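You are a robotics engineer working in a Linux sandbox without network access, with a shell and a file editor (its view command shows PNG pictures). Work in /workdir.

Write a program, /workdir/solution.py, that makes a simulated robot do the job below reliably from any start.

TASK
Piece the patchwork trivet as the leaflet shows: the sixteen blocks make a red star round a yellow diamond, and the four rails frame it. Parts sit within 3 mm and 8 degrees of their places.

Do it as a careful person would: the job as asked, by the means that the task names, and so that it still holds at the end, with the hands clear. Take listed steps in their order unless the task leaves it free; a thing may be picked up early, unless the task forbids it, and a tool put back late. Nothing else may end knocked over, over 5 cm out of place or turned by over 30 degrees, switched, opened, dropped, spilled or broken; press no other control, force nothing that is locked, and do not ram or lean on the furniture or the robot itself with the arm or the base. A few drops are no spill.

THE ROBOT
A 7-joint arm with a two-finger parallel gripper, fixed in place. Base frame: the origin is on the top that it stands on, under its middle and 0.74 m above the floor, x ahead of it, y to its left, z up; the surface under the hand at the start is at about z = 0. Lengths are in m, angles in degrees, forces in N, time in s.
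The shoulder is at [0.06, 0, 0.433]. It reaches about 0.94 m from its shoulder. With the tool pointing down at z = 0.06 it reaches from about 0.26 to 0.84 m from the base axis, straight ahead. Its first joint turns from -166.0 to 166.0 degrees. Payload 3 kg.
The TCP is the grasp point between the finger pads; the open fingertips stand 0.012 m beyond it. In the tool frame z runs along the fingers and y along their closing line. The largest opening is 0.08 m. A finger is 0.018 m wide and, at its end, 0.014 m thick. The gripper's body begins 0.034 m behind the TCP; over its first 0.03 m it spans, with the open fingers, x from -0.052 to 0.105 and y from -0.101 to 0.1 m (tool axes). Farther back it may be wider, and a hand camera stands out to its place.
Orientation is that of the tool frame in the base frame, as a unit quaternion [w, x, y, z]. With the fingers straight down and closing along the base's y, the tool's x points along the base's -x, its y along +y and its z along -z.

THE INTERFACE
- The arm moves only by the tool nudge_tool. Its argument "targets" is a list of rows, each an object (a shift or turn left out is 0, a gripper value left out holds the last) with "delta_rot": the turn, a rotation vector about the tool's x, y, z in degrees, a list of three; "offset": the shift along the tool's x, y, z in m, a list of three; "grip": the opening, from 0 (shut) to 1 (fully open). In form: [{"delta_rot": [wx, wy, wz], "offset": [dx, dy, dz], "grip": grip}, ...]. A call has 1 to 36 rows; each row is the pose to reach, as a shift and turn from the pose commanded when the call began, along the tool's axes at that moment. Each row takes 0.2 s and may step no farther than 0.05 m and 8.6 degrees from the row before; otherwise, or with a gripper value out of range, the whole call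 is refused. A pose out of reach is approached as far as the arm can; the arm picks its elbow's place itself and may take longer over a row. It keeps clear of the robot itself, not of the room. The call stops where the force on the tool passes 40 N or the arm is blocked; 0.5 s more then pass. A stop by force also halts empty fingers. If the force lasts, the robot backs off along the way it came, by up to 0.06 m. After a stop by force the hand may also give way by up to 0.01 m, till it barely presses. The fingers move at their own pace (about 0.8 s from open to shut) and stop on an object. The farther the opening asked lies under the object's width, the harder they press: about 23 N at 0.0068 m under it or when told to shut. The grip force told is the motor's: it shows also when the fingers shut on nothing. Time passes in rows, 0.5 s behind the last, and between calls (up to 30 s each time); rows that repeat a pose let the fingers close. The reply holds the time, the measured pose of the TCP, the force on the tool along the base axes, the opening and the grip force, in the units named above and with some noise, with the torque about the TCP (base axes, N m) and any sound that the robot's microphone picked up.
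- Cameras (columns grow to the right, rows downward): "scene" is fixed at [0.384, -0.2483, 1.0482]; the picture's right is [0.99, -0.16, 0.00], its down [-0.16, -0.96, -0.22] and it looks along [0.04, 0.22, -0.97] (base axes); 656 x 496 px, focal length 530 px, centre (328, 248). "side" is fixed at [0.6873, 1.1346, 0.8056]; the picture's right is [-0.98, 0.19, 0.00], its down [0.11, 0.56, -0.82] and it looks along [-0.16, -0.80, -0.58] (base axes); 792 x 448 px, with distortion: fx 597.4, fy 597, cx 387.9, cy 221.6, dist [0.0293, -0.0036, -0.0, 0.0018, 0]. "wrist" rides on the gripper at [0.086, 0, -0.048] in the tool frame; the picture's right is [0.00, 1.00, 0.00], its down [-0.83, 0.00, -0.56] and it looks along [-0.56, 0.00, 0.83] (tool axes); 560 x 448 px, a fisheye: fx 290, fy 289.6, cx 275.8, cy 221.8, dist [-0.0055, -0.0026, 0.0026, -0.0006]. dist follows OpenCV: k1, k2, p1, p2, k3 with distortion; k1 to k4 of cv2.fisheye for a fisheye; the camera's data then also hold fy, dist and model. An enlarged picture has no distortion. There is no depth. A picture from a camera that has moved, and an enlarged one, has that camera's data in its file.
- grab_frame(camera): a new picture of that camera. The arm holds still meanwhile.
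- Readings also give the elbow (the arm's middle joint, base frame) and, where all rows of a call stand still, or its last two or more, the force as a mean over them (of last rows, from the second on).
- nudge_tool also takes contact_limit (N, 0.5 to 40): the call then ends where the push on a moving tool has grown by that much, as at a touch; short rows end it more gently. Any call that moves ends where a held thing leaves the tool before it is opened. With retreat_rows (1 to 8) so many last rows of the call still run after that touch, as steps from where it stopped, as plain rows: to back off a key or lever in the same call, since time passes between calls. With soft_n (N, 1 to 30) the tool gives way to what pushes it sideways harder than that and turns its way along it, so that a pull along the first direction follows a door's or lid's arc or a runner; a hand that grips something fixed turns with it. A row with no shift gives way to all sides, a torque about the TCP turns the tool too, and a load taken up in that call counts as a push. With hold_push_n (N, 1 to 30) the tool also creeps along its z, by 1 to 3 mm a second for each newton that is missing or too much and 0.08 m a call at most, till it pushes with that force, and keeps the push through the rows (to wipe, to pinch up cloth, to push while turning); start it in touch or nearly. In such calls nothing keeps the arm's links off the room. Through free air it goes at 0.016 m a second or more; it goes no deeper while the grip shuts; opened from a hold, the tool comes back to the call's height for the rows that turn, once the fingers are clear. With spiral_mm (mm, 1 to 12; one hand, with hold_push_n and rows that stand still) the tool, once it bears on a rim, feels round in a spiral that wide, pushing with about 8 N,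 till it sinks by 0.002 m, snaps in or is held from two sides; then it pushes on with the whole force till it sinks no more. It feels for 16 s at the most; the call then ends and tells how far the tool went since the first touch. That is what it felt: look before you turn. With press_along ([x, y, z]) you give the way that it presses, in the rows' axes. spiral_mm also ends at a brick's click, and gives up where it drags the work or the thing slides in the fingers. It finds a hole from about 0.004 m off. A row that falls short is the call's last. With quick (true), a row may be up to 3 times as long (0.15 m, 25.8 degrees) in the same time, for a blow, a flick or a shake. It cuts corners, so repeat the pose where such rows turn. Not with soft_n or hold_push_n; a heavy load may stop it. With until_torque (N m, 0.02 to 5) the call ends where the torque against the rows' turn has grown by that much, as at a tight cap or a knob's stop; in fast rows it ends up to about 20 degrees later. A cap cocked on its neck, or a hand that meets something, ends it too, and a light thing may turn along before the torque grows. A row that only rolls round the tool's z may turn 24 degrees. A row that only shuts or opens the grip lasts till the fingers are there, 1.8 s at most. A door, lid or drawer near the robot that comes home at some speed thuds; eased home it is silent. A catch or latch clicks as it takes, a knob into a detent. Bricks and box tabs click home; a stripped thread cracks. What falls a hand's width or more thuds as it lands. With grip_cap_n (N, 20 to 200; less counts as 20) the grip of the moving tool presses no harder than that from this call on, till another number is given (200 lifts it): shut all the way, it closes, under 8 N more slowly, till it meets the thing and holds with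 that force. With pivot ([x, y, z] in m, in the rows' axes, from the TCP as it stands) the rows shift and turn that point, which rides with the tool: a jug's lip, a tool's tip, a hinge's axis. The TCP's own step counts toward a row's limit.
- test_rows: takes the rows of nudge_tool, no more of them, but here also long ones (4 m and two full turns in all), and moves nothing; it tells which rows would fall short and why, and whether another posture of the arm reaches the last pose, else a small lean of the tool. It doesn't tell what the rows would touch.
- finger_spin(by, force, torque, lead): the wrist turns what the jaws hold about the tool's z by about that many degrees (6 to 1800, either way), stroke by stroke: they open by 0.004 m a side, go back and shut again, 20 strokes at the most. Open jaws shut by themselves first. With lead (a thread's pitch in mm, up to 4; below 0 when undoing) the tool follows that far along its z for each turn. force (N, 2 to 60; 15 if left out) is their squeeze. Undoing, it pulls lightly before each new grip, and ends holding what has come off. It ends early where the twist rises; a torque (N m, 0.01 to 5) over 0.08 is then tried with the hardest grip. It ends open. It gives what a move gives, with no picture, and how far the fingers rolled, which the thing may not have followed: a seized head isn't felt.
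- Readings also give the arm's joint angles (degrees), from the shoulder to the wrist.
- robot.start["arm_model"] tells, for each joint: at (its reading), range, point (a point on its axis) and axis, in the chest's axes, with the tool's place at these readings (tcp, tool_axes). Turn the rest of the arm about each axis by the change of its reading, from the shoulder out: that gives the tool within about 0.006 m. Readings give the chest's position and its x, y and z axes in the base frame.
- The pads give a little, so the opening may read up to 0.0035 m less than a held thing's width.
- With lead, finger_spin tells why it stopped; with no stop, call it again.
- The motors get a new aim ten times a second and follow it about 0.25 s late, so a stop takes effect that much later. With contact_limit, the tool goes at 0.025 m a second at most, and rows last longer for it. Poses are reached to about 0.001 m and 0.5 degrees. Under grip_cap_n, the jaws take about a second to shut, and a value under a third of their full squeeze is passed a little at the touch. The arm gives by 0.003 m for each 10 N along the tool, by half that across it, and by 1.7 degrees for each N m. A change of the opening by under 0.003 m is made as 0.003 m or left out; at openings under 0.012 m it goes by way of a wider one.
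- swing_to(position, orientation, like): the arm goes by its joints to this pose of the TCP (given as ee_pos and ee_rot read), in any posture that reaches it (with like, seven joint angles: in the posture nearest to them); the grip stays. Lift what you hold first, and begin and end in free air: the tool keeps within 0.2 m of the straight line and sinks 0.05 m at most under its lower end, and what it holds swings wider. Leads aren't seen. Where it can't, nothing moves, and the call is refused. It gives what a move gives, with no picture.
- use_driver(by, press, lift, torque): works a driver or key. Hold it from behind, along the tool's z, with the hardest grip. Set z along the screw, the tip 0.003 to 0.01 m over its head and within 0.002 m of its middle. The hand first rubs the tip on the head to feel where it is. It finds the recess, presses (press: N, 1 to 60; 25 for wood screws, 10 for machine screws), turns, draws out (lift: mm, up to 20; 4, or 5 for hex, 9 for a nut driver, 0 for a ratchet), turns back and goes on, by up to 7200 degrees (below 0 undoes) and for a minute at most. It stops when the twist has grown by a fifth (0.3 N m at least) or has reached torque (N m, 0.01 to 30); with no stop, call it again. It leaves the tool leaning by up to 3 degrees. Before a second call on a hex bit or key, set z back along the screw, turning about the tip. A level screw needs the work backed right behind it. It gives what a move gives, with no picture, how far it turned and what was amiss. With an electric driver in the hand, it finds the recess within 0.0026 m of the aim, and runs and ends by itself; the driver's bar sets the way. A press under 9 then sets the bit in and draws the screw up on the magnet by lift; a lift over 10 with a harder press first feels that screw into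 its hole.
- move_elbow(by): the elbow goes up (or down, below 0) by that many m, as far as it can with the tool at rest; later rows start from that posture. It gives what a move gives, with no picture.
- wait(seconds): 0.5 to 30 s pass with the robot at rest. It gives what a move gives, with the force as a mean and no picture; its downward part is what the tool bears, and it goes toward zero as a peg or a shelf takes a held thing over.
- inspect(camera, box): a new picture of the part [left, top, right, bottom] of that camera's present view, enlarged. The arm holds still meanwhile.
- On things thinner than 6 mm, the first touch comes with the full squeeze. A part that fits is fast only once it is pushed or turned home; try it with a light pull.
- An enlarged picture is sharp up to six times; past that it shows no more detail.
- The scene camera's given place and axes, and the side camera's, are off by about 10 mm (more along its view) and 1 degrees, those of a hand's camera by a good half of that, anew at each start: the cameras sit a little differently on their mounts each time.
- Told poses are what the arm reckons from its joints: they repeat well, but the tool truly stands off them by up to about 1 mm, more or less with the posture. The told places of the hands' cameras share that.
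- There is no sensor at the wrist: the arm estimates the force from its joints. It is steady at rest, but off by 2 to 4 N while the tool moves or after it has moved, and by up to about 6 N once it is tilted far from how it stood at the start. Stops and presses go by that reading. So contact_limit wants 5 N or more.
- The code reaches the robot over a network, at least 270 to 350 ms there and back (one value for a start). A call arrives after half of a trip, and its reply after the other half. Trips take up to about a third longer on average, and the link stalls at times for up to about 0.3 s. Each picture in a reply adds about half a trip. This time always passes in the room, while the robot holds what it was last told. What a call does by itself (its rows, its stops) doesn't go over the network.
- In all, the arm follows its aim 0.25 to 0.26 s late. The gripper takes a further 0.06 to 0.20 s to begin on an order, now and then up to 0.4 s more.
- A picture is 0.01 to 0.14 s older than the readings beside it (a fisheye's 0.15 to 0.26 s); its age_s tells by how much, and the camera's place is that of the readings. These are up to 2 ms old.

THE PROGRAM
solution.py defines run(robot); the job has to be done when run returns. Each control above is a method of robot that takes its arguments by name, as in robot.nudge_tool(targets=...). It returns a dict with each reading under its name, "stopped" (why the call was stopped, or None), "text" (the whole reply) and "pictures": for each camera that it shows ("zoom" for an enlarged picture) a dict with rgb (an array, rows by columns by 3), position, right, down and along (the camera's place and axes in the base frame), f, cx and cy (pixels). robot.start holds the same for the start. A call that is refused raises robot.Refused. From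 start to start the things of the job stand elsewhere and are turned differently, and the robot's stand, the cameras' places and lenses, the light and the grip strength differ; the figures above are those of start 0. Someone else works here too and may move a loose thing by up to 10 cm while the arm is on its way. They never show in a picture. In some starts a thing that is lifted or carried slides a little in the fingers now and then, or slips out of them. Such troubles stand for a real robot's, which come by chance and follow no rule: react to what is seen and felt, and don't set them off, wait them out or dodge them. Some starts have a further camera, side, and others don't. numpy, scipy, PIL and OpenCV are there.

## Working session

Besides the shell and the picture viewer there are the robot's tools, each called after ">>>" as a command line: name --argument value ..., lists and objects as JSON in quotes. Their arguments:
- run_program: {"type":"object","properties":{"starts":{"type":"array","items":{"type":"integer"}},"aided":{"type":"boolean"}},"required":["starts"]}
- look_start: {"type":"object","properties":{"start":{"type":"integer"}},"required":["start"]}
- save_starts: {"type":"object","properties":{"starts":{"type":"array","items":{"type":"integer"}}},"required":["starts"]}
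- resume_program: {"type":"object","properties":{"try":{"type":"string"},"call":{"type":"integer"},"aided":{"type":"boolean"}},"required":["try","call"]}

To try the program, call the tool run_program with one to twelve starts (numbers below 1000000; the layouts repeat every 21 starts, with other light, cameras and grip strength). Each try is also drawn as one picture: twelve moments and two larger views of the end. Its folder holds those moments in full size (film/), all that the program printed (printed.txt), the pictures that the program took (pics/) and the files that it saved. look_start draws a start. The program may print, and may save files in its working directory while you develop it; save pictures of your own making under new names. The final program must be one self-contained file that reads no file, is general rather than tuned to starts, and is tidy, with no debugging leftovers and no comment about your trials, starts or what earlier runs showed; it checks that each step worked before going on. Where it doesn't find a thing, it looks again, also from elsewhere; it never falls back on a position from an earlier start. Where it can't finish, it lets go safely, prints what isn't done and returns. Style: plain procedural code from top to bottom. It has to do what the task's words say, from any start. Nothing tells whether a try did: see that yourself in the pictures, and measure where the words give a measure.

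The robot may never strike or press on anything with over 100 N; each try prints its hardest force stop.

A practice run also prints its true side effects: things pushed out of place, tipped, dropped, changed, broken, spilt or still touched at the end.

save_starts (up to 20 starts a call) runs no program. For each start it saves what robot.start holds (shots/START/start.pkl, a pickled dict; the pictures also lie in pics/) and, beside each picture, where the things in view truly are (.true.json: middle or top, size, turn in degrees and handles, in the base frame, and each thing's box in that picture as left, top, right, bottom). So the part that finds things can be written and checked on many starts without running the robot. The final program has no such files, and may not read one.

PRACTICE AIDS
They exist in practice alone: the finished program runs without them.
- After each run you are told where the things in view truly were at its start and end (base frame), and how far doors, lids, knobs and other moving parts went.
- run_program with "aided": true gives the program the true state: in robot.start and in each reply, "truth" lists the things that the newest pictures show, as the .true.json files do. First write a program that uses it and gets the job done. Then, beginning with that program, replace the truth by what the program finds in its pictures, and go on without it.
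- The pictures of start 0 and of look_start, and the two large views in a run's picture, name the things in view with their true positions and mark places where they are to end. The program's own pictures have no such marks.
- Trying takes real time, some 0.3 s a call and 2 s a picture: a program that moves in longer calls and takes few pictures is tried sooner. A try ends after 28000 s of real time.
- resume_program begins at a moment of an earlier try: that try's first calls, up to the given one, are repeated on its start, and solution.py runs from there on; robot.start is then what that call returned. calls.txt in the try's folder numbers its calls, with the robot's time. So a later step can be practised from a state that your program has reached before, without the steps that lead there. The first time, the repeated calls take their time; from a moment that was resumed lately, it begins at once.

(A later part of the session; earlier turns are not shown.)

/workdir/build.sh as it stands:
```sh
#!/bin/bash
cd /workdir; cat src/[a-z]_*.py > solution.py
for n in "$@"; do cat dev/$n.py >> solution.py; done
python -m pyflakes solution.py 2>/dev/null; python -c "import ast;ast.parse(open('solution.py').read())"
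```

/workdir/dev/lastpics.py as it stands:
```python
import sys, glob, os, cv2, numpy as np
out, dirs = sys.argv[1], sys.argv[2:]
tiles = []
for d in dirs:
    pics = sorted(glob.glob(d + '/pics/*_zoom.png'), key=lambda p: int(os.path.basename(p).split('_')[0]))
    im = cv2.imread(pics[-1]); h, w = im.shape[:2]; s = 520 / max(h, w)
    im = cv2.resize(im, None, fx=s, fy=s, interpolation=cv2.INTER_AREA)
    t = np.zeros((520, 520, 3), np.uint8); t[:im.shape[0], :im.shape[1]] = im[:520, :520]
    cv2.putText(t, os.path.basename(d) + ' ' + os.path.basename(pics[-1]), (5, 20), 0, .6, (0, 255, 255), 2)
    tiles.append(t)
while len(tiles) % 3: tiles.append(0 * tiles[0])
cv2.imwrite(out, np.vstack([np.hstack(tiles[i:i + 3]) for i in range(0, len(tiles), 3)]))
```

>>> run_program --starts '[420,421,422,423,424,425,426,427,428,429,430]' --aided false

```text
start 420: the program ran to its end; ended at 1210 s after 700 calls; force stops 0; side effects: none; picture: runs/046_start420/film.png
truly, at the start (base frame, m): trivet backboard middle [0.421, 0.043, 0.013], turned 52.0 degrees; cream quilt block middle [0.741, 0.249, 0.015], turned 134.0 degrees; red and cream quilt block middle [0.431, 0.301, 0.007], turned -129.0 degrees; red and cream quilt block middle [0.688, 0.302, 0.015], turned 135.0 degrees; cream quilt block middle [0.567, 0.182, 0.015], turned -132.0 degrees; red and cream quilt block middle [0.734, 0.136, 0.015], turned -44.0 degrees; blue and yellow quilt block middle [0.283, -0.102, 0.015], turned -42.0 degrees; blue and yellow quilt block middle [0.794, 0.196, 0.015], turned 133.0 degrees; red and cream quilt block middle [0.628, 0.242, 0.015], turned 46.0 degrees; red and cream quilt block middle [0.681, 0.189, 0.015], turned 42.0 degrees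; blue and yellow quilt block middle [0.336, -0.155, 0.015], turned 45.0 degrees; blue and yellow quilt block middle [0.23, -0.049, 0.015], turned -43.0 degrees; red and cream quilt block middle [0.684, 0.048, 0.015], turned -76.0 degrees; cream quilt block middle [0.437, -0.196, 0.013], turned -41.0 degrees; red and cream quilt block middle [0.612, -0.018, 0.007], turned -19.0 degrees; red and cream quilt block middle [0.487, 0.389, 0.007], turned 9.0 degrees
truly, at the end (base frame, m): trivet backboard middle [0.421, 0.043, 0.013], turned 52.0 degrees; cream quilt block middle [0.324, 0.031, 0.018], turned -37.0 degrees; red and cream quilt block middle [0.49, 0.019, 0.018], turned -128.0 degrees; red and cream quilt block middle [0.352, 0.067, 0.018], turned 53.0 degrees; cream quilt block middle [0.518, 0.055, 0.018], turned -129.0 degrees; red and cream quilt block middle [0.36, 0.002, 0.018], turned -127.0 degrees; blue and yellow quilt block middle [0.388, 0.039, 0.018], turned -36.0 degrees; blue and yellow quilt block middle [0.417, 0.076, 0.018], turned -127.0 degrees; red and cream quilt block middle [0.461, -0.017, 0.018], turned -38.0 degrees; red and cream quilt block middle [0.445, 0.112, 0.018], turned -38.0 degrees; blue and yellow quilt block middle [0.424, 0.011, 0.018], turned 52.0 degrees; blue and yellow quilt block middle [0.453, 0.047, 0.018], turned 141.0 degrees; red and cream quilt block middle [0.481, 0.083, 0.018], turned 52.0 degrees; cream quilt block middle [0.433, -0.053, 0.018], turned -39.0 degrees; red and cream quilt block middle [0.397, -0.025, 0.018], turned 143.0 degrees; red and cream quilt block middle [0.38, 0.103, 0.018], turned 144.0 degrees
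Trouble with a rail part: it slipped out of the fingers
Trouble with a rail part: it slipped out of the fingers
Trouble with a rail part: it slipped out of the fingers
The trivet is pieced.

start 421: the program ran to its end; ended at 1201 s after 719 calls; force stops 0; side effects: none; picture: runs/046_start421/film.png
truly, at the start (base frame, m): trivet backboard middle [0.425, -0.02, 0.013], turned -135.0 degrees; cream quilt block middle [0.731, 0.241, 0.015], turned 132.0 degrees; red and cream quilt block middle [0.511, 0.275, 0.015], turned 8.0 degrees; red and cream quilt block middle [0.679, 0.296, 0.015], turned 134.0 degrees; cream quilt block middle [0.531, 0.174, 0.015], turned -35.0 degrees; red and cream quilt block middle [0.745, 0.085, 0.013], turned 122.0 degrees; blue and yellow quilt block middle [0.275, -0.111, 0.015], turned -40.0 degrees; blue and yellow quilt block middle [0.818, 0.157, 0.013], turned 37.0 degrees; red and cream quilt block middle [0.617, 0.237, 0.015], turned 44.0 degrees; red and cream quilt block middle [0.669, 0.183, 0.015], turned 41.0 degrees; blue and yellow quilt block middle [0.33, -0.162, 0.015], turned 47.0 degrees; blue and yellow quilt block middle [0.22, -0.06, 0.015], turned -40.0 degrees; red and cream quilt block middle [0.677, 0.049, 0.015], turned -146.0 degrees; cream quilt block middle [0.386, -0.213, 0.015], turned 137.0 degrees; red and cream quilt block middle [0.607, 0.124, 0.015], turned -138.0 degrees; red and cream quilt block middle [0.55, 0.508, 0.007], turned 127.0 degrees
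truly, at the end (base frame, m): trivet backboard middle [0.428, -0.006, 0.013], turned -135.0 degrees; cream quilt block middle [0.428, 0.091, 0.018], turned 43.0 degrees; red and cream quilt block middle [0.493, 0.026, 0.018], turned 47.0 degrees; red and cream quilt block middle [0.395, 0.059, 0.018], turned 134.0 degrees; cream quilt block middle [0.43, -0.104, 0.018], turned -135.0 degrees; red and cream quilt block middle [0.363, 0.027, 0.018], turned 44.0 degrees; blue and yellow quilt block middle [0.396, -0.006, 0.018], turned -45.0 degrees; blue and yellow quilt block middle [0.429, 0.026, 0.018], turned -135.0 degrees; red and cream quilt block middle [0.461, 0.059, 0.018], turned -45.0 degrees; red and cream quilt block middle [0.397, -0.071, 0.018], turned 137.0 degrees; blue and yellow quilt block middle [0.429, -0.039, 0.018], turned 46.0 degrees; blue and yellow quilt block middle [0.461, -0.006, 0.018], turned 136.0 degrees; red and cream quilt block middle [0.462, -0.071, 0.018], turned -44.0 degrees; cream quilt block middle [0.526, -0.005, 0.018], turned -134.0 degrees; red and cream quilt block middle [0.494, -0.038, 0.018], turned -135.0 degrees; red and cream quilt block middle [0.364, -0.039, 0.018], turned -135.0 degrees
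Trouble with a blue part: it slipped out of the fingers
Trouble with a blue part: it slipped out of the fingers
Trouble with a red part: it slipped out of the fingers
Trouble with a red part: it slipped out of the fingers
The trivet is pieced.

start 422: the program ran to its end; ended at 1007 s after 594 calls; force stops 0; side effects: none; picture: runs/046_start422/film.png
truly, at the start (base frame, m): trivet backboard middle [0.396, -0.026, 0.013], turned -137.0 degrees; cream quilt block middle [0.735, 0.211, 0.015], turned 77.0 degrees; red and cream quilt block middle [0.358, 0.271, 0.007], turned -139.0 degrees; red and cream quilt block middle [0.663, 0.27, 0.015], turned 165.0 degrees; cream quilt block middle [0.508, 0.132, 0.015], turned 101.0 degrees; red and cream quilt block middle [0.681, 0.056, 0.015], turned -93.0 degrees; blue and yellow quilt block middle [0.225, -0.128, 0.015], turned 126.0 degrees; blue and yellow quilt block middle [0.776, 0.152, 0.015], turned 148.0 degrees; red and cream quilt block middle [0.608, 0.219, 0.015], turned 176.0 degrees; red and cream quilt block middle [0.645, 0.154, 0.015], turned 42.0 degrees; blue and yellow quilt block middle [0.289, -0.181, 0.015], turned 46.0 degrees; blue and yellow quilt block middle [0.181, -0.077, 0.015], turned -42.0 degrees; red and cream quilt block middle [0.619, 0.006, 0.015], turned 124.0 degrees; cream quilt block middle [0.37, -0.236, 0.015], turned -99.0 degrees; red and cream quilt block middle [0.576, 0.09, 0.015], turned 121.0 degrees; red and cream quilt block middle [0.461, 0.307, 0.007], turned -77.0 degrees
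truly, at the end (base frame, m): trivet backboard middle [0.396, -0.026, 0.013], turned -137.0 degrees; cream quilt block middle [0.298, -0.022, 0.018], turned -138.0 degrees; red and cream quilt block middle [0.425, -0.093, 0.018], turned -48.0 degrees; red and cream quilt block middle [0.332, 0.009, 0.018], turned 43.0 degrees; cream quilt block middle [0.493, -0.031, 0.018], turned 133.0 degrees; red and cream quilt block middle [0.462, 0.003, 0.018], turned 42.0 degrees; blue and yellow quilt block middle [0.364, -0.026, 0.018], turned -47.0 degrees; blue and yellow quilt block middle [0.397, 0.005, 0.018], turned -137.0 degrees; red and cream quilt block middle [0.329, -0.056, 0.018], turned -137.0 degrees; red and cream quilt block middle [0.431, 0.037, 0.018], turned -47.0 degrees; blue and yellow quilt block middle [0.429, -0.028, 0.018], turned 133.0 degrees; blue and yellow quilt block middle [0.395, -0.059, 0.018], turned 43.0 degrees; red and cream quilt block middle [0.36, -0.09, 0.018], turned 133.0 degrees; cream quilt block middle [0.391, -0.124, 0.018], turned -137.0 degrees; red and cream quilt block middle [0.459, -0.062, 0.018], turned -138.0 degrees; red and cream quilt block middle [0.366, 0.04, 0.018], turned 133.0 degrees
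The trivet is pieced.

start 423: the program ran to its end; ended at 982 s after 604 calls; force stops 0; side effects: none; picture: runs/046_start423/film.png
truly, at the start (base frame, m): trivet backboard middle [0.426, -0.026, 0.013], turned -136.0 degrees; cream quilt block middle [0.705, 0.214, 0.015], turned 134.0 degrees; red and cream quilt block middle [0.384, 0.274, 0.007], turned 77.0 degrees; red and cream quilt block middle [0.652, 0.267, 0.015], turned 135.0 degrees; cream quilt block middle [0.532, 0.147, 0.015], turned -132.0 degrees; red and cream quilt block middle [0.675, 0.066, 0.015], turned 142.0 degrees; blue and yellow quilt block middle [0.267, -0.132, 0.015], turned 41.0 degrees; blue and yellow quilt block middle [0.766, 0.124, 0.015], turned -125.0 degrees; red and cream quilt block middle [0.592, 0.207, 0.015], turned 46.0 degrees; red and cream quilt block middle [0.688, 0.145, 0.015], turned -39.0 degrees; blue and yellow quilt block middle [0.301, -0.191, 0.015], turned 45.0 degrees; blue and yellow quilt block middle [0.207, -0.083, 0.015], turned -115.0 degrees; red and cream quilt block middle [0.623, 0.009, 0.015], turned -172.0 degrees; cream quilt block middle [0.395, -0.236, 0.014], turned -154.0 degrees; red and cream quilt block middle [0.574, 0.064, 0.015], turned 120.0 degrees; red and cream quilt block middle [0.434, 0.417, 0.007], turned -41.0 degrees
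truly, at the end (base frame, m): trivet backboard middle [0.427, -0.014, 0.013], turned -137.0 degrees; cream quilt block middle [0.431, 0.083, 0.018], turned 43.0 degrees; red and cream quilt block middle [0.463, 0.049, 0.018], turned -47.0 degrees; red and cream quilt block middle [0.397, 0.052, 0.018], turned 133.0 degrees; cream quilt block middle [0.525, -0.018, 0.018], turned -138.0 degrees; red and cream quilt block middle [0.392, -0.078, 0.018], turned 133.0 degrees; blue and yellow quilt block middle [0.395, -0.013, 0.018], turned -47.0 degrees; blue and yellow quilt block middle [0.429, 0.018, 0.018], turned -138.0 degrees; red and cream quilt block middle [0.494, 0.016, 0.018], turned 43.0 degrees; red and cream quilt block middle [0.361, -0.045, 0.018], turned -137.0 degrees; blue and yellow quilt block middle [0.46, -0.015, 0.018], turned 133.0 degrees; blue and yellow quilt block middle [0.427, -0.047, 0.018], turned 43.0 degrees; red and cream quilt block middle [0.458, -0.081, 0.018], turned -47.0 degrees; cream quilt block middle [0.424, -0.112, 0.018], turned -136.0 degrees; red and cream quilt block middle [0.491, -0.049, 0.018], turned -137.0 degrees; red and cream quilt block middle [0.364, 0.021, 0.018], turned 43.0 degrees
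The trivet is pieced.

start 424: the program ran to its end; ended at 1233 s after 700 calls; force stops 1, the hardest at 40 N; side effects: none; picture: runs/046_start424/film.png
truly, at the start (base frame, m): trivet backboard middle [0.536, 0.048, 0.013], turned -132.0 degrees; cream quilt block middle [0.811, 0.32, 0.015], turned 134.0 degrees; red and cream quilt block middle [0.644, 0.398, 0.015], turned -137.0 degrees; red and cream quilt block middle [0.752, 0.39, 0.015], turned 43.0 degrees; cream quilt block middle [0.6, 0.224, 0.015], turned -176.0 degrees; red and cream quilt block middle [0.787, 0.193, 0.015], turned 76.0 degrees; blue and yellow quilt block middle [0.34, -0.028, 0.015], turned -40.0 degrees; blue and yellow quilt block middle [0.872, 0.225, 0.015], turned -131.0 degrees; red and cream quilt block middle [0.698, 0.313, 0.015], turned 46.0 degrees; red and cream quilt block middle [0.751, 0.26, 0.015], turned 42.0 degrees; blue and yellow quilt block middle [0.394, -0.08, 0.015], turned 47.0 degrees; blue and yellow quilt block middle [0.297, 0.048, 0.015], turned -126.0 degrees; red and cream quilt block middle [0.739, 0.129, 0.015], turned -167.0 degrees; cream quilt block middle [0.449, -0.131, 0.015], turned 137.0 degrees; red and cream quilt block middle [0.691, 0.2, 0.015], turned -137.0 degrees; red and cream quilt block middle [0.705, 0.426, 0.015], turned -47.0 degrees
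truly, at the end (base frame, m): trivet backboard middle [0.52, 0.071, 0.013], turned -129.0 degrees; cream quilt block middle [0.423, 0.06, 0.018], turned 142.0 degrees; red and cream quilt block middle [0.459, 0.031, 0.018], turned -128.0 degrees; red and cream quilt block middle [0.452, 0.096, 0.018], turned 52.0 degrees; cream quilt block middle [0.616, 0.082, 0.018], turned 141.0 degrees; red and cream quilt block middle [0.56, 0.009, 0.018], turned -39.0 degrees; blue and yellow quilt block middle [0.524, 0.038, 0.018], turned 52.0 degrees; blue and yellow quilt block middle [0.488, 0.068, 0.018], turned -40.0 degrees; red and cream quilt block middle [0.545, 0.139, 0.018], turned -39.0 degrees; red and cream quilt block middle [0.495, 0.002, 0.018], turned 142.0 degrees; blue and yellow quilt block middle [0.553, 0.074, 0.018], turned 141.0 degrees; blue and yellow quilt block middle [0.516, 0.103, 0.018], turned -129.0 degrees; red and cream quilt block middle [0.581, 0.11, 0.018], turned 51.0 degrees; cream quilt block middle [0.531, -0.026, 0.018], turned 142.0 degrees; red and cream quilt block middle [0.588, 0.045, 0.018], turned -129.0 degrees; red and cream quilt block middle [0.48, 0.132, 0.018], turned 141.0 degrees
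The trivet is pieced.

start 425: the program ran to its end; ended at 1194 s after 700 calls; force stops 0; side effects: none; picture: runs/046_start425/film.png
truly, at the start (base frame, m): trivet backboard middle [0.263, 0.216, 0.013], turned -173.0 degrees; cream quilt block middle [0.347, 0.6, 0.015], turned 179.0 degrees; red and cream quilt block middle [0.031, 0.431, 0.007], turned 50.0 degrees; red and cream quilt block middle [0.272, 0.6, 0.015], turned -180.0 degrees; cream quilt block middle [0.272, 0.43, 0.015], turned -87.0 degrees; red and cream quilt block middle [0.422, 0.515, 0.015], turned 1.0 degrees; blue and yellow quilt block middle [0.264, 0.01, 0.015], turned 6.0 degrees; blue and yellow quilt block middle [0.431, 0.63, 0.015], turned 96.0 degrees; red and cream quilt block middle [0.276, 0.541, 0.015], turned 92.0 degrees; red and cream quilt block middle [0.347, 0.515, 0.015], turned 87.0 degrees; blue and yellow quilt block middle [0.339, 0.014, 0.015], turned 93.0 degrees; blue and yellow quilt block middle [0.199, 0.005, 0.015], turned 0.0 degrees; red and cream quilt block middle [0.422, 0.43, 0.015], turned -179.0 degrees; cream quilt block middle [0.414, 0.017, 0.015], turned -177.0 degrees; red and cream quilt block middle [0.337, 0.393, 0.015], turned 5.0 degrees; red and cream quilt block middle [0.152, 0.62, 0.013], turned -103.0 degrees
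truly, at the end (base frame, m): trivet backboard middle [0.257, 0.243, 0.013], turned -170.0 degrees; cream quilt block middle [0.202, 0.163, 0.018], turned -81.0 degrees; red and cream quilt block middle [0.293, 0.179, 0.018], turned -170.0 degrees; red and cream quilt block middle [0.248, 0.171, 0.018], turned -80.0 degrees; cream quilt block middle [0.313, 0.324, 0.018], turned -79.0 degrees; red and cream quilt block middle [0.186, 0.254, 0.018], turned -170.0 degrees; blue and yellow quilt block middle [0.231, 0.261, 0.018], turned -79.0 degrees; blue and yellow quilt block middle [0.24, 0.216, 0.018], turned 11.0 degrees; red and cream quilt block middle [0.223, 0.306, 0.018], turned 10.0 degrees; red and cream quilt block middle [0.267, 0.315, 0.018], turned 100.0 degrees; blue and yellow quilt block middle [0.276, 0.27, 0.018], turned -169.0 degrees; blue and yellow quilt block middle [0.285, 0.225, 0.018], turned 102.0 degrees; red and cream quilt block middle [0.33, 0.233, 0.018], turned 11.0 degrees; cream quilt block middle [0.338, 0.187, 0.018], turned -169.0 degrees; red and cream quilt block middle [0.322, 0.278, 0.018], turned -80.0 degrees; red and cream quilt block middle [0.194, 0.208, 0.018], turned 102.0 degrees
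Trouble with a red part: it slipped out of the fingers
The trivet is pieced.

start 426: the program ran to its end; ended at 1013 s after 625 calls; force stops 1, the hardest at 40 N; side effects: none; picture: runs/046_start426/film.png
truly, at the start (base frame, m): trivet backboard middle [0.443, -0.016, 0.013], turned -48.0 degrees; cream quilt block middle [0.733, 0.25, 0.015], turned 135.0 degrees; red and cream quilt block middle [0.442, 0.428, 0.007], turned -87.0 degrees; red and cream quilt block middle [0.678, 0.301, 0.015], turned 137.0 degrees; cream quilt block middle [0.562, 0.178, 0.015], turned -130.0 degrees; red and cream quilt block middle [0.736, 0.1, 0.015], turned -54.0 degrees; blue and yellow quilt block middle [0.278, -0.108, 0.015], turned -40.0 degrees; blue and yellow quilt block middle [0.779, 0.169, 0.015], turned -168.0 degrees; red and cream quilt block middle [0.624, 0.249, 0.015], turned -29.0 degrees; red and cream quilt block middle [0.688, 0.142, 0.015], turned -139.0 degrees; blue and yellow quilt block middle [0.34, -0.154, 0.015], turned -29.0 degrees; blue and yellow quilt block middle [0.224, -0.057, 0.015], turned -41.0 degrees; red and cream quilt block middle [0.67, 0.075, 0.015], turned 137.0 degrees; cream quilt block middle [0.386, -0.224, 0.015], turned -37.0 degrees; red and cream quilt block middle [0.616, 0.126, 0.015], turned -135.0 degrees; red and cream quilt block middle [0.524, 0.519, 0.007], turned 87.0 degrees
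truly, at the end (base frame, m): trivet backboard middle [0.436, -0.01, 0.013], turned -46.0 degrees; cream quilt block middle [0.338, -0.007, 0.018], turned 133.0 degrees; red and cream quilt block middle [0.405, 0.056, 0.018], turned 133.0 degrees; red and cream quilt block middle [0.371, -0.041, 0.018], turned -136.0 degrees; cream quilt block middle [0.439, 0.087, 0.018], turned -136.0 degrees; red and cream quilt block middle [0.502, 0.021, 0.018], turned 43.0 degrees; blue and yellow quilt block middle [0.403, -0.009, 0.018], turned -46.0 degrees; blue and yellow quilt block middle [0.437, 0.023, 0.018], turned -137.0 degrees; red and cream quilt block middle [0.47, 0.054, 0.018], turned -46.0 degrees; red and cream quilt block middle [0.467, -0.076, 0.018], turned -47.0 degrees; blue and yellow quilt block middle [0.469, -0.011, 0.018], turned 134.0 degrees; blue and yellow quilt block middle [0.435, -0.042, 0.018], turned 44.0 degrees; red and cream quilt block middle [0.402, -0.074, 0.018], turned 133.0 degrees; cream quilt block middle [0.534, -0.013, 0.018], turned 43.0 degrees; red and cream quilt block middle [0.5, -0.045, 0.018], turned -136.0 degrees; red and cream quilt block middle [0.372, 0.024, 0.018], turned 44.0 degrees
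Trouble with a blue part: it slipped out of the fingers
The trivet is pieced.

start 427: the program ran to its end; ended at 1032 s after 623 calls; force stops 0; side effects: none; picture: runs/046_start427/film.png
truly, at the start (base frame, m): trivet backboard middle [0.416, -0.055, 0.013], turned -133.0 degrees; cream quilt block middle [0.708, 0.208, 0.015], turned 133.0 degrees; red and cream quilt block middle [0.527, 0.306, 0.013], turned 140.0 degrees; red and cream quilt block middle [0.656, 0.262, 0.015], turned 135.0 degrees; cream quilt block middle [0.535, 0.143, 0.015], turned -133.0 degrees; red and cream quilt block middle [0.599, 0.106, 0.015], turned -53.0 degrees; blue and yellow quilt block middle [0.226, -0.121, 0.015], turned -39.0 degrees; blue and yellow quilt block middle [0.77, 0.145, 0.015], turned 163.0 degrees; red and cream quilt block middle [0.593, 0.225, 0.015], turned -36.0 degrees; red and cream quilt block middle [0.632, 0.165, 0.015], turned -132.0 degrees; blue and yellow quilt block middle [0.282, -0.171, 0.015], turned 49.0 degrees; blue and yellow quilt block middle [0.174, -0.041, 0.015], turned 42.0 degrees; red and cream quilt block middle [0.613, 0.014, 0.015], turned 122.0 degrees; cream quilt block middle [0.338, -0.22, 0.015], turned 138.0 degrees; red and cream quilt block middle [0.554, 0.058, 0.015], turned -58.0 degrees; red and cream quilt block middle [0.49, 0.395, 0.007], turned 133.0 degrees
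truly, at the end (base frame, m): trivet backboard middle [0.405, -0.022, 0.013], turned -133.0 degrees; cream quilt block middle [0.308, -0.026, 0.018], turned 137.0 degrees; red and cream quilt block middle [0.342, -0.057, 0.018], turned -133.0 degrees; red and cream quilt block middle [0.371, 0.041, 0.018], turned 136.0 degrees; cream quilt block middle [0.402, 0.075, 0.018], turned -133.0 degrees; red and cream quilt block middle [0.469, 0.012, 0.018], turned 47.0 degrees; blue and yellow quilt block middle [0.373, -0.024, 0.018], turned -42.0 degrees; blue and yellow quilt block middle [0.404, 0.01, 0.018], turned -132.0 degrees; red and cream quilt block middle [0.436, 0.043, 0.018], turned -43.0 degrees; red and cream quilt block middle [0.375, -0.088, 0.018], turned 137.0 degrees; blue and yellow quilt block middle [0.437, -0.021, 0.018], turned 137.0 degrees; blue and yellow quilt block middle [0.406, -0.054, 0.018], turned 47.0 degrees; red and cream quilt block middle [0.44, -0.086, 0.018], turned -44.0 degrees; cream quilt block middle [0.503, -0.019, 0.018], turned 137.0 degrees; red and cream quilt block middle [0.472, -0.052, 0.018], turned -133.0 degrees; red and cream quilt block middle [0.34, 0.008, 0.018], turned 47.0 degrees
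The trivet is pieced.

start 428: the program ran to its end; ended at 1258 s after 707 calls; force stops 1, the hardest at 40 N; side effects: none; picture: runs/046_start428/film.png
truly, at the start (base frame, m): trivet backboard middle [0.501, 0.016, 0.013], turned 144.0 degrees; cream quilt block middle [0.776, 0.284, 0.015], turned 134.0 degrees; red and cream quilt block middle [0.415, 0.394, 0.007], turned 74.0 degrees; red and cream quilt block middle [0.723, 0.337, 0.015], turned 135.0 degrees; cream quilt block middle [0.569, 0.212, 0.015], turned 20.0 degrees; red and cream quilt block middle [0.769, 0.171, 0.015], turned -44.0 degrees; blue and yellow quilt block middle [0.304, -0.082, 0.015], turned -43.0 degrees; blue and yellow quilt block middle [0.854, 0.247, 0.015], turned -55.0 degrees; red and cream quilt block middle [0.648, 0.313, 0.015], turned -77.0 degrees; red and cream quilt block middle [0.716, 0.224, 0.015], turned 42.0 degrees; blue and yellow quilt block middle [0.356, -0.136, 0.015], turned 44.0 degrees; blue and yellow quilt block middle [0.252, -0.028, 0.015], turned -43.0 degrees; red and cream quilt block middle [0.709, 0.111, 0.015], turned 136.0 degrees; cream quilt block middle [0.435, -0.195, 0.015], turned -129.0 degrees; red and cream quilt block middle [0.656, 0.164, 0.015], turned -137.0 degrees; red and cream quilt block middle [0.608, 0.38, 0.015], turned -60.0 degrees
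truly, at the end (base frame, m): trivet backboard middle [0.479, 0.03, 0.013], turned 148.0 degrees; cream quilt block middle [0.457, 0.125, 0.018], turned 58.0 degrees; red and cream quilt block middle [0.432, 0.086, 0.018], turned 149.0 degrees; red and cream quilt block middle [0.409, 0.047, 0.018], turned 59.0 degrees; cream quilt block middle [0.575, 0.053, 0.018], turned -31.0 degrees; red and cream quilt block middle [0.463, -0.041, 0.018], turned 148.0 degrees; blue and yellow quilt block middle [0.488, -0.001, 0.018], turned 59.0 degrees; blue and yellow quilt block middle [0.448, 0.023, 0.018], turned -32.0 degrees; red and cream quilt block middle [0.496, 0.101, 0.018], turned -32.0 degrees; red and cream quilt block middle [0.535, 0.077, 0.018], turned 58.0 degrees; blue and yellow quilt block middle [0.511, 0.037, 0.018], turned 148.0 degrees; blue and yellow quilt block middle [0.472, 0.062, 0.018], turned -122.0 degrees; red and cream quilt block middle [0.527, -0.025, 0.018], turned -31.0 degrees; cream quilt block middle [0.503, -0.065, 0.018], turned -121.0 degrees; red and cream quilt block middle [0.551, 0.014, 0.018], turned -121.0 degrees; red and cream quilt block middle [0.424, -0.016, 0.018], turned -121.0 degrees
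Trouble with a blue part: it slipped out of the fingers
Trouble with a blue part: it slipped out of the fingers
The trivet is pieced.

start 429: the program ran to its end; ended at 998 s after 635 calls; force stops 0; side effects: none; picture: runs/046_start429/film.png
truly, at the start (base frame, m): trivet backboard middle [0.457, -0.024, 0.013], turned -136.0 degrees; cream quilt block middle [0.741, 0.249, 0.015], turned 134.0 degrees; red and cream quilt block middle [0.575, 0.295, 0.015], turned 135.0 degrees; red and cream quilt block middle [0.703, 0.328, 0.015], turned 137.0 degrees; cream quilt block middle [0.567, 0.182, 0.015], turned -132.0 degrees; red and cream quilt block middle [0.719, 0.131, 0.015], turned 0.0 degrees; blue and yellow quilt block middle [0.283, -0.102, 0.015], turned -42.0 degrees; blue and yellow quilt block middle [0.823, 0.184, 0.015], turned -55.0 degrees; red and cream quilt block middle [0.628, 0.242, 0.015], turned 46.0 degrees; red and cream quilt block middle [0.681, 0.189, 0.015], turned 42.0 degrees; blue and yellow quilt block middle [0.336, -0.155, 0.015], turned 45.0 degrees; blue and yellow quilt block middle [0.23, -0.049, 0.015], turned -43.0 degrees; red and cream quilt block middle [0.674, 0.076, 0.015], turned 136.0 degrees; cream quilt block middle [0.389, -0.208, 0.015], turned 135.0 degrees; red and cream quilt block middle [0.621, 0.129, 0.015], turned -137.0 degrees; red and cream quilt block middle [0.523, 0.221, 0.015], turned -131.0 degrees
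truly, at the end (base frame, m): trivet backboard middle [0.443, 0.013, 0.013], turned -132.0 degrees; cream quilt block middle [0.346, 0.009, 0.018], turned 137.0 degrees; red and cream quilt block middle [0.408, 0.077, 0.018], turned 137.0 degrees; red and cream quilt block middle [0.377, 0.042, 0.018], turned 48.0 degrees; cream quilt block middle [0.447, -0.085, 0.018], turned -132.0 degrees; red and cream quilt block middle [0.478, -0.051, 0.018], turned -43.0 degrees; blue and yellow quilt block middle [0.411, 0.011, 0.018], turned -43.0 degrees; blue and yellow quilt block middle [0.442, 0.045, 0.018], turned -132.0 degrees; red and cream quilt block middle [0.38, -0.023, 0.018], turned -132.0 degrees; red and cream quilt block middle [0.473, 0.079, 0.018], turned -42.0 degrees; blue and yellow quilt block middle [0.475, 0.014, 0.018], turned 137.0 degrees; blue and yellow quilt block middle [0.445, -0.02, 0.018], turned 46.0 degrees; red and cream quilt block middle [0.414, -0.054, 0.018], turned 137.0 degrees; cream quilt block middle [0.54, 0.016, 0.018], turned 137.0 degrees; red and cream quilt block middle [0.509, -0.017, 0.018], turned -133.0 degrees; red and cream quilt block middle [0.506, 0.048, 0.018], turned 48.0 degrees
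The trivet is pieced.

start 430: the program ran to its end; ended at 1001 s after 610 calls; force stops 0; side effects: none; picture: runs/046_start430/film.png
truly, at the start (base frame, m): trivet backboard middle [0.442, -0.008, 0.013], turned 35.0 degrees; cream quilt block middle [0.772, 0.238, 0.015], turned 110.0 degrees; red and cream quilt block middle [0.504, 0.204, 0.015], turned -38.0 degrees; red and cream quilt block middle [0.677, 0.324, 0.015], turned -19.0 degrees; cream quilt block middle [0.567, 0.182, 0.015], turned -132.0 degrees; red and cream quilt block middle [0.734, 0.136, 0.015], turned -44.0 degrees; blue and yellow quilt block middle [0.266, -0.108, 0.015], turned -39.0 degrees; blue and yellow quilt block middle [0.834, 0.174, 0.014], turned 31.0 degrees; red and cream quilt block middle [0.628, 0.242, 0.015], turned 46.0 degrees; red and cream quilt block middle [0.681, 0.189, 0.015], turned 42.0 degrees; blue and yellow quilt block middle [0.321, -0.158, 0.015], turned 48.0 degrees; blue and yellow quilt block middle [0.21, -0.058, 0.015], turned -40.0 degrees; red and cream quilt block middle [0.658, 0.054, 0.015], turned -101.0 degrees; cream quilt block middle [0.377, -0.208, 0.015], turned 138.0 degrees; red and cream quilt block middle [0.621, 0.129, 0.015], turned -137.0 degrees; red and cream quilt block middle [0.436, 0.404, 0.007], turned -160.0 degrees
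truly, at the end (base frame, m): trivet backboard middle [0.442, -0.008, 0.013], turned 35.0 degrees; cream quilt block middle [0.346, 0.009, 0.018], turned -55.0 degrees; red and cream quilt block middle [0.5, -0.052, 0.018], turned -145.0 degrees; red and cream quilt block middle [0.384, 0.035, 0.018], turned 36.0 degrees; cream quilt block middle [0.424, -0.104, 0.018], turned 125.0 degrees; red and cream quilt block middle [0.372, -0.029, 0.018], turned -145.0 degrees; blue and yellow quilt block middle [0.448, 0.024, 0.018], turned -146.0 degrees; blue and yellow quilt block middle [0.41, -0.003, 0.018], turned -55.0 degrees; red and cream quilt block middle [0.486, 0.05, 0.018], turned -55.0 degrees; red and cream quilt block middle [0.398, -0.066, 0.018], turned 124.0 degrees; blue and yellow quilt block middle [0.437, -0.04, 0.018], turned 34.0 degrees; blue and yellow quilt block middle [0.474, -0.014, 0.018], turned 124.0 degrees; red and cream quilt block middle [0.463, -0.078, 0.018], turned -54.0 degrees; cream quilt block middle [0.538, -0.025, 0.018], turned -145.0 degrees; red and cream quilt block middle [0.512, 0.012, 0.018], turned 35.0 degrees; red and cream quilt block middle [0.421, 0.061, 0.018], turned 125.0 degrees
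The trivet is pieced.
```

```bash
cd /workdir && python dev/lastpics.py tmp/f1.png runs/046_start4{20,21,22,23,24,25,26,27,28,29,30} && python - <<'E'
import re
t=open('dev/measure.py').read()
D='''420 421 43 52 324 31 -37 490 19 -128 352 67 53 518 55 -129 360 2 -127 388 39 -36 417 76 -127 461 -17 -38 445 112 -38 424 11 52 453 47 141 481 83 52 433 -53 -39 397 -25 143 380 103 144
421 428 -6 -135 428 91 43 493 26 47 395 59 134 430 -104 -135 363 27 44 396 -6 -45 429 26 -135 461 59 -45 397 -71 137 429 -39 46 461 -6 136 462 -71 -44 526 -5 -134 494 -38 -135 364 -39 -135
422 396 -26 -137 298 -22 -138 425 -93 -48 332 9 43 493 -31 133 462 3 42 364 -26 -47 397 5 -137 329 -56 -137 431 37 -47 429 -28 133 395 -59 43 360 -90 133 391 -124 -137 459 -62 -138 366 40 133
423 427 -14 -137 431 83 43 463 49 -47 397 52 133 525 -18 -138 392 -78 133 395 -13 -47 429 18 -138 494 16 43 361 -45 -137 460 -15 133 427 -47 43 458 -81 -47 424 -112 -136 491 -49 -137 364 21 43
424 520 71 -129 423 60 142 459 31 -128 452 96 52 616 82 141 560 9 -39 524 38 52 488 68 -40 545 139 -39 495 2 142 553 74 141 516 103 -129 581 110 51 531 -26 142 588 45 -129 480 132 141
425 257 243 -170 202 163 -81 293 179 -170 248 171 -80 313 324 -79 186 254 -170 231 261 -79 240 216 11 223 306 10 267 315 100 276 270 -169 285 225 102 330 233 11 338 187 -169 322 278 -80 194 208 102
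426 436 -10 -46 338 -7 133 405 56 133 371 -41 -136 439 87 -136 502 21 43 403 -9 -46 437 23 -137 470 54 -46 467 -76 -47 469 -11 134 435 -42 44 402 -74 133 534 -13 43 500 -45 -136 372 24 44
427 405 -22 -133 308 -26 137 342 -57 -133 371 41 136 402 75 -133 469 12 47 373 -24 -42 404 10 -132 436 43 -43 375 -88 137 437 -21 137 406 -54 47 440 -86 -44 503 -19 137 472 -52 -133 340 8 47
428 479 30 148 457 125 58 432 86 149 409 47 59 575 53 -31 463 -41 148 488 -1 59 448 23 -32 496 101 -32 535 77 58 511 37 148 472 62 -122 527 -25 -31 503 -65 -121 551 14 -121 424 -16 -121
429 443 13 -132 346 9 137 408 77 137 377 42 48 447 -85 -132 478 -51 -43 411 11 -43 442 45 -132 380 -23 -132 473 79 -42 475 14 137 445 -20 46 414 -54 137 540 16 137 509 -17 -133 506 48 48
430 442 -8 35 346 9 -55 500 -52 -145 384 35 36 424 -104 125 372 -29 -145 448 24 -146 410 -3 -55 486 50 -55 398 -66 124 437 -40 34 474 -14 124 463 -78 -54 538 -25 -145 512 12 35 421 61 125'''
open('dev/measure46.py','w').write(re.sub(r'D = """.*?"""','D = """'+D+'"""',t,flags=re.S))
E
python dev/measure46.py; for k in 424 426 428; do echo == $k; grep -n -i -E "force|stop" runs/046_start$k/calls.txt | head; done; head -3 runs/046_start424/calls.txt; ls runs/046_start424
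```

```text
420 worst 1.0 mm 2 deg kinds ok True distinct True same turn rule [True, True]
421 worst 2.0 mm 2 deg kinds ok True distinct True same turn rule [True, True]
422 worst 1.7 mm 1 deg kinds ok True distinct True same turn rule [True, True]
423 worst 1.5 mm 1 deg kinds ok True distinct True same turn rule [True, True]
424 worst 1.3 mm 1 deg kinds ok True distinct True same turn rule [True, True]
425 worst 1.7 mm 2 deg kinds ok True distinct True same turn rule [True, True]
426 worst 1.4 mm 1 deg kinds ok True distinct True same turn rule [True, True]
427 worst 1.4 mm 1 deg kinds ok True distinct True same turn rule [True, True]
428 worst 2.1 mm 1 deg kinds ok True distinct True same turn rule [True, True]
429 worst 2.2 mm 2 deg kinds ok True distinct True same turn rule [True, True]
430 worst 1.1 mm 1 deg kinds ok True distinct True same turn rule [True, True]
== 424
== 426
== 428
1 1.6 s nudge_tool
2 2.0 s grab_frame
3 6.4 s swing_to
calls.txt
film
film.png
pics
printed.txt
solution.py
```

View /workdir/tmp/f1.png

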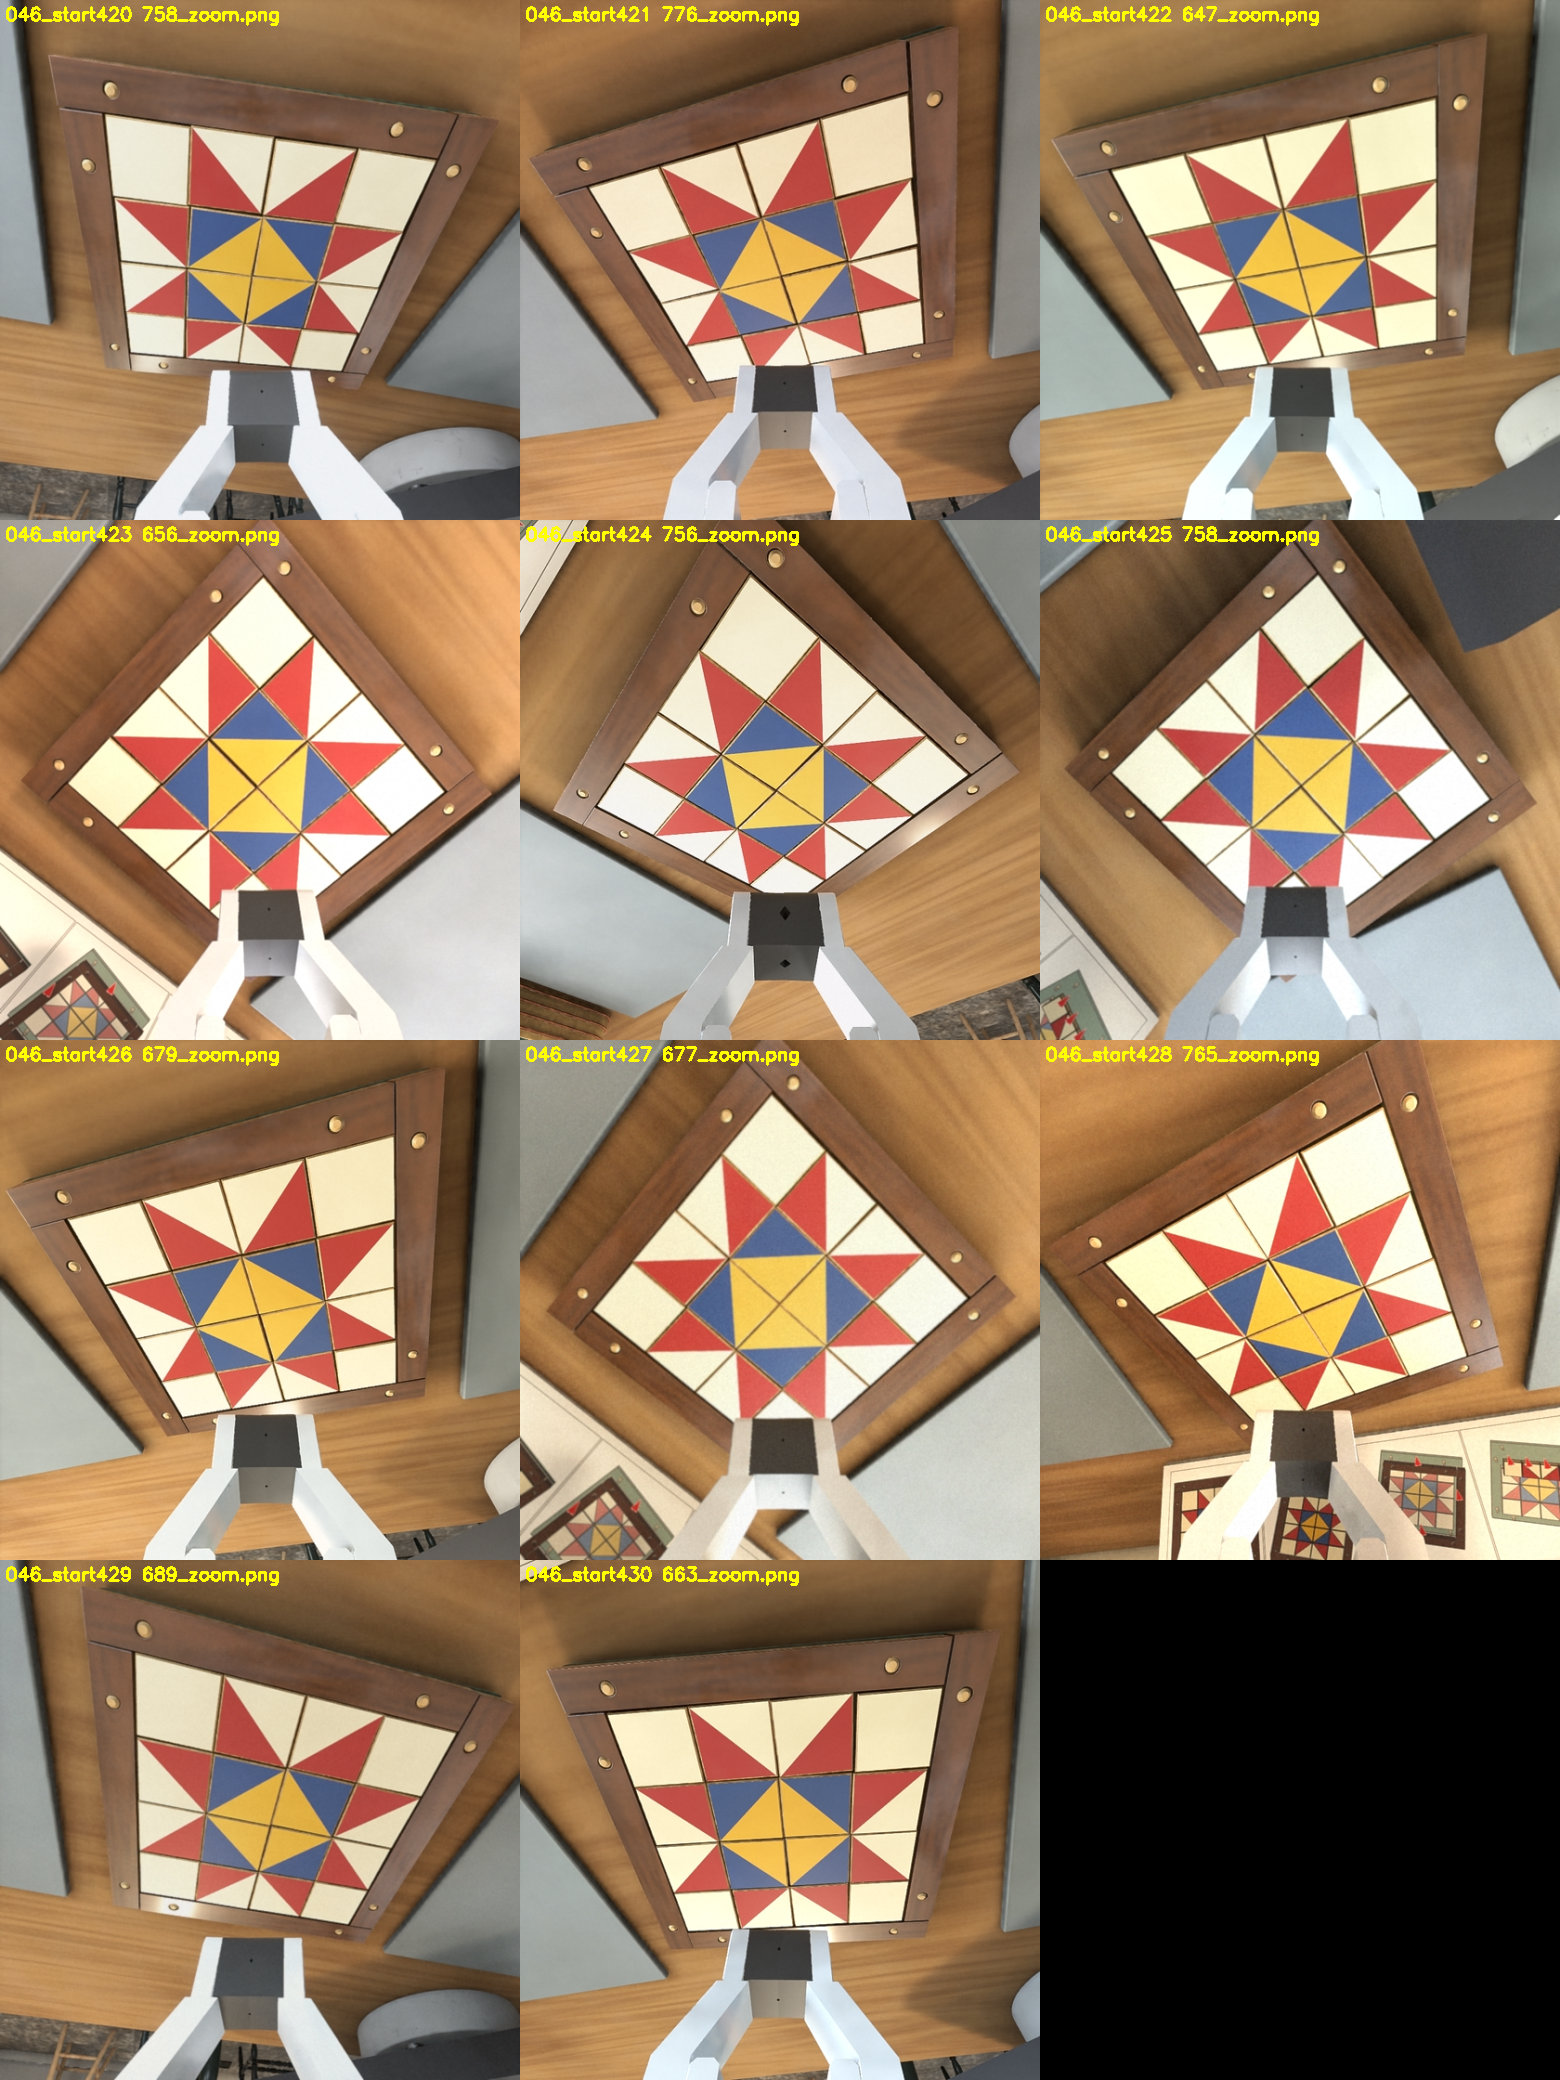

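```bash
cd /workdir && ./build.sh shim
```

```text
(no output)
```

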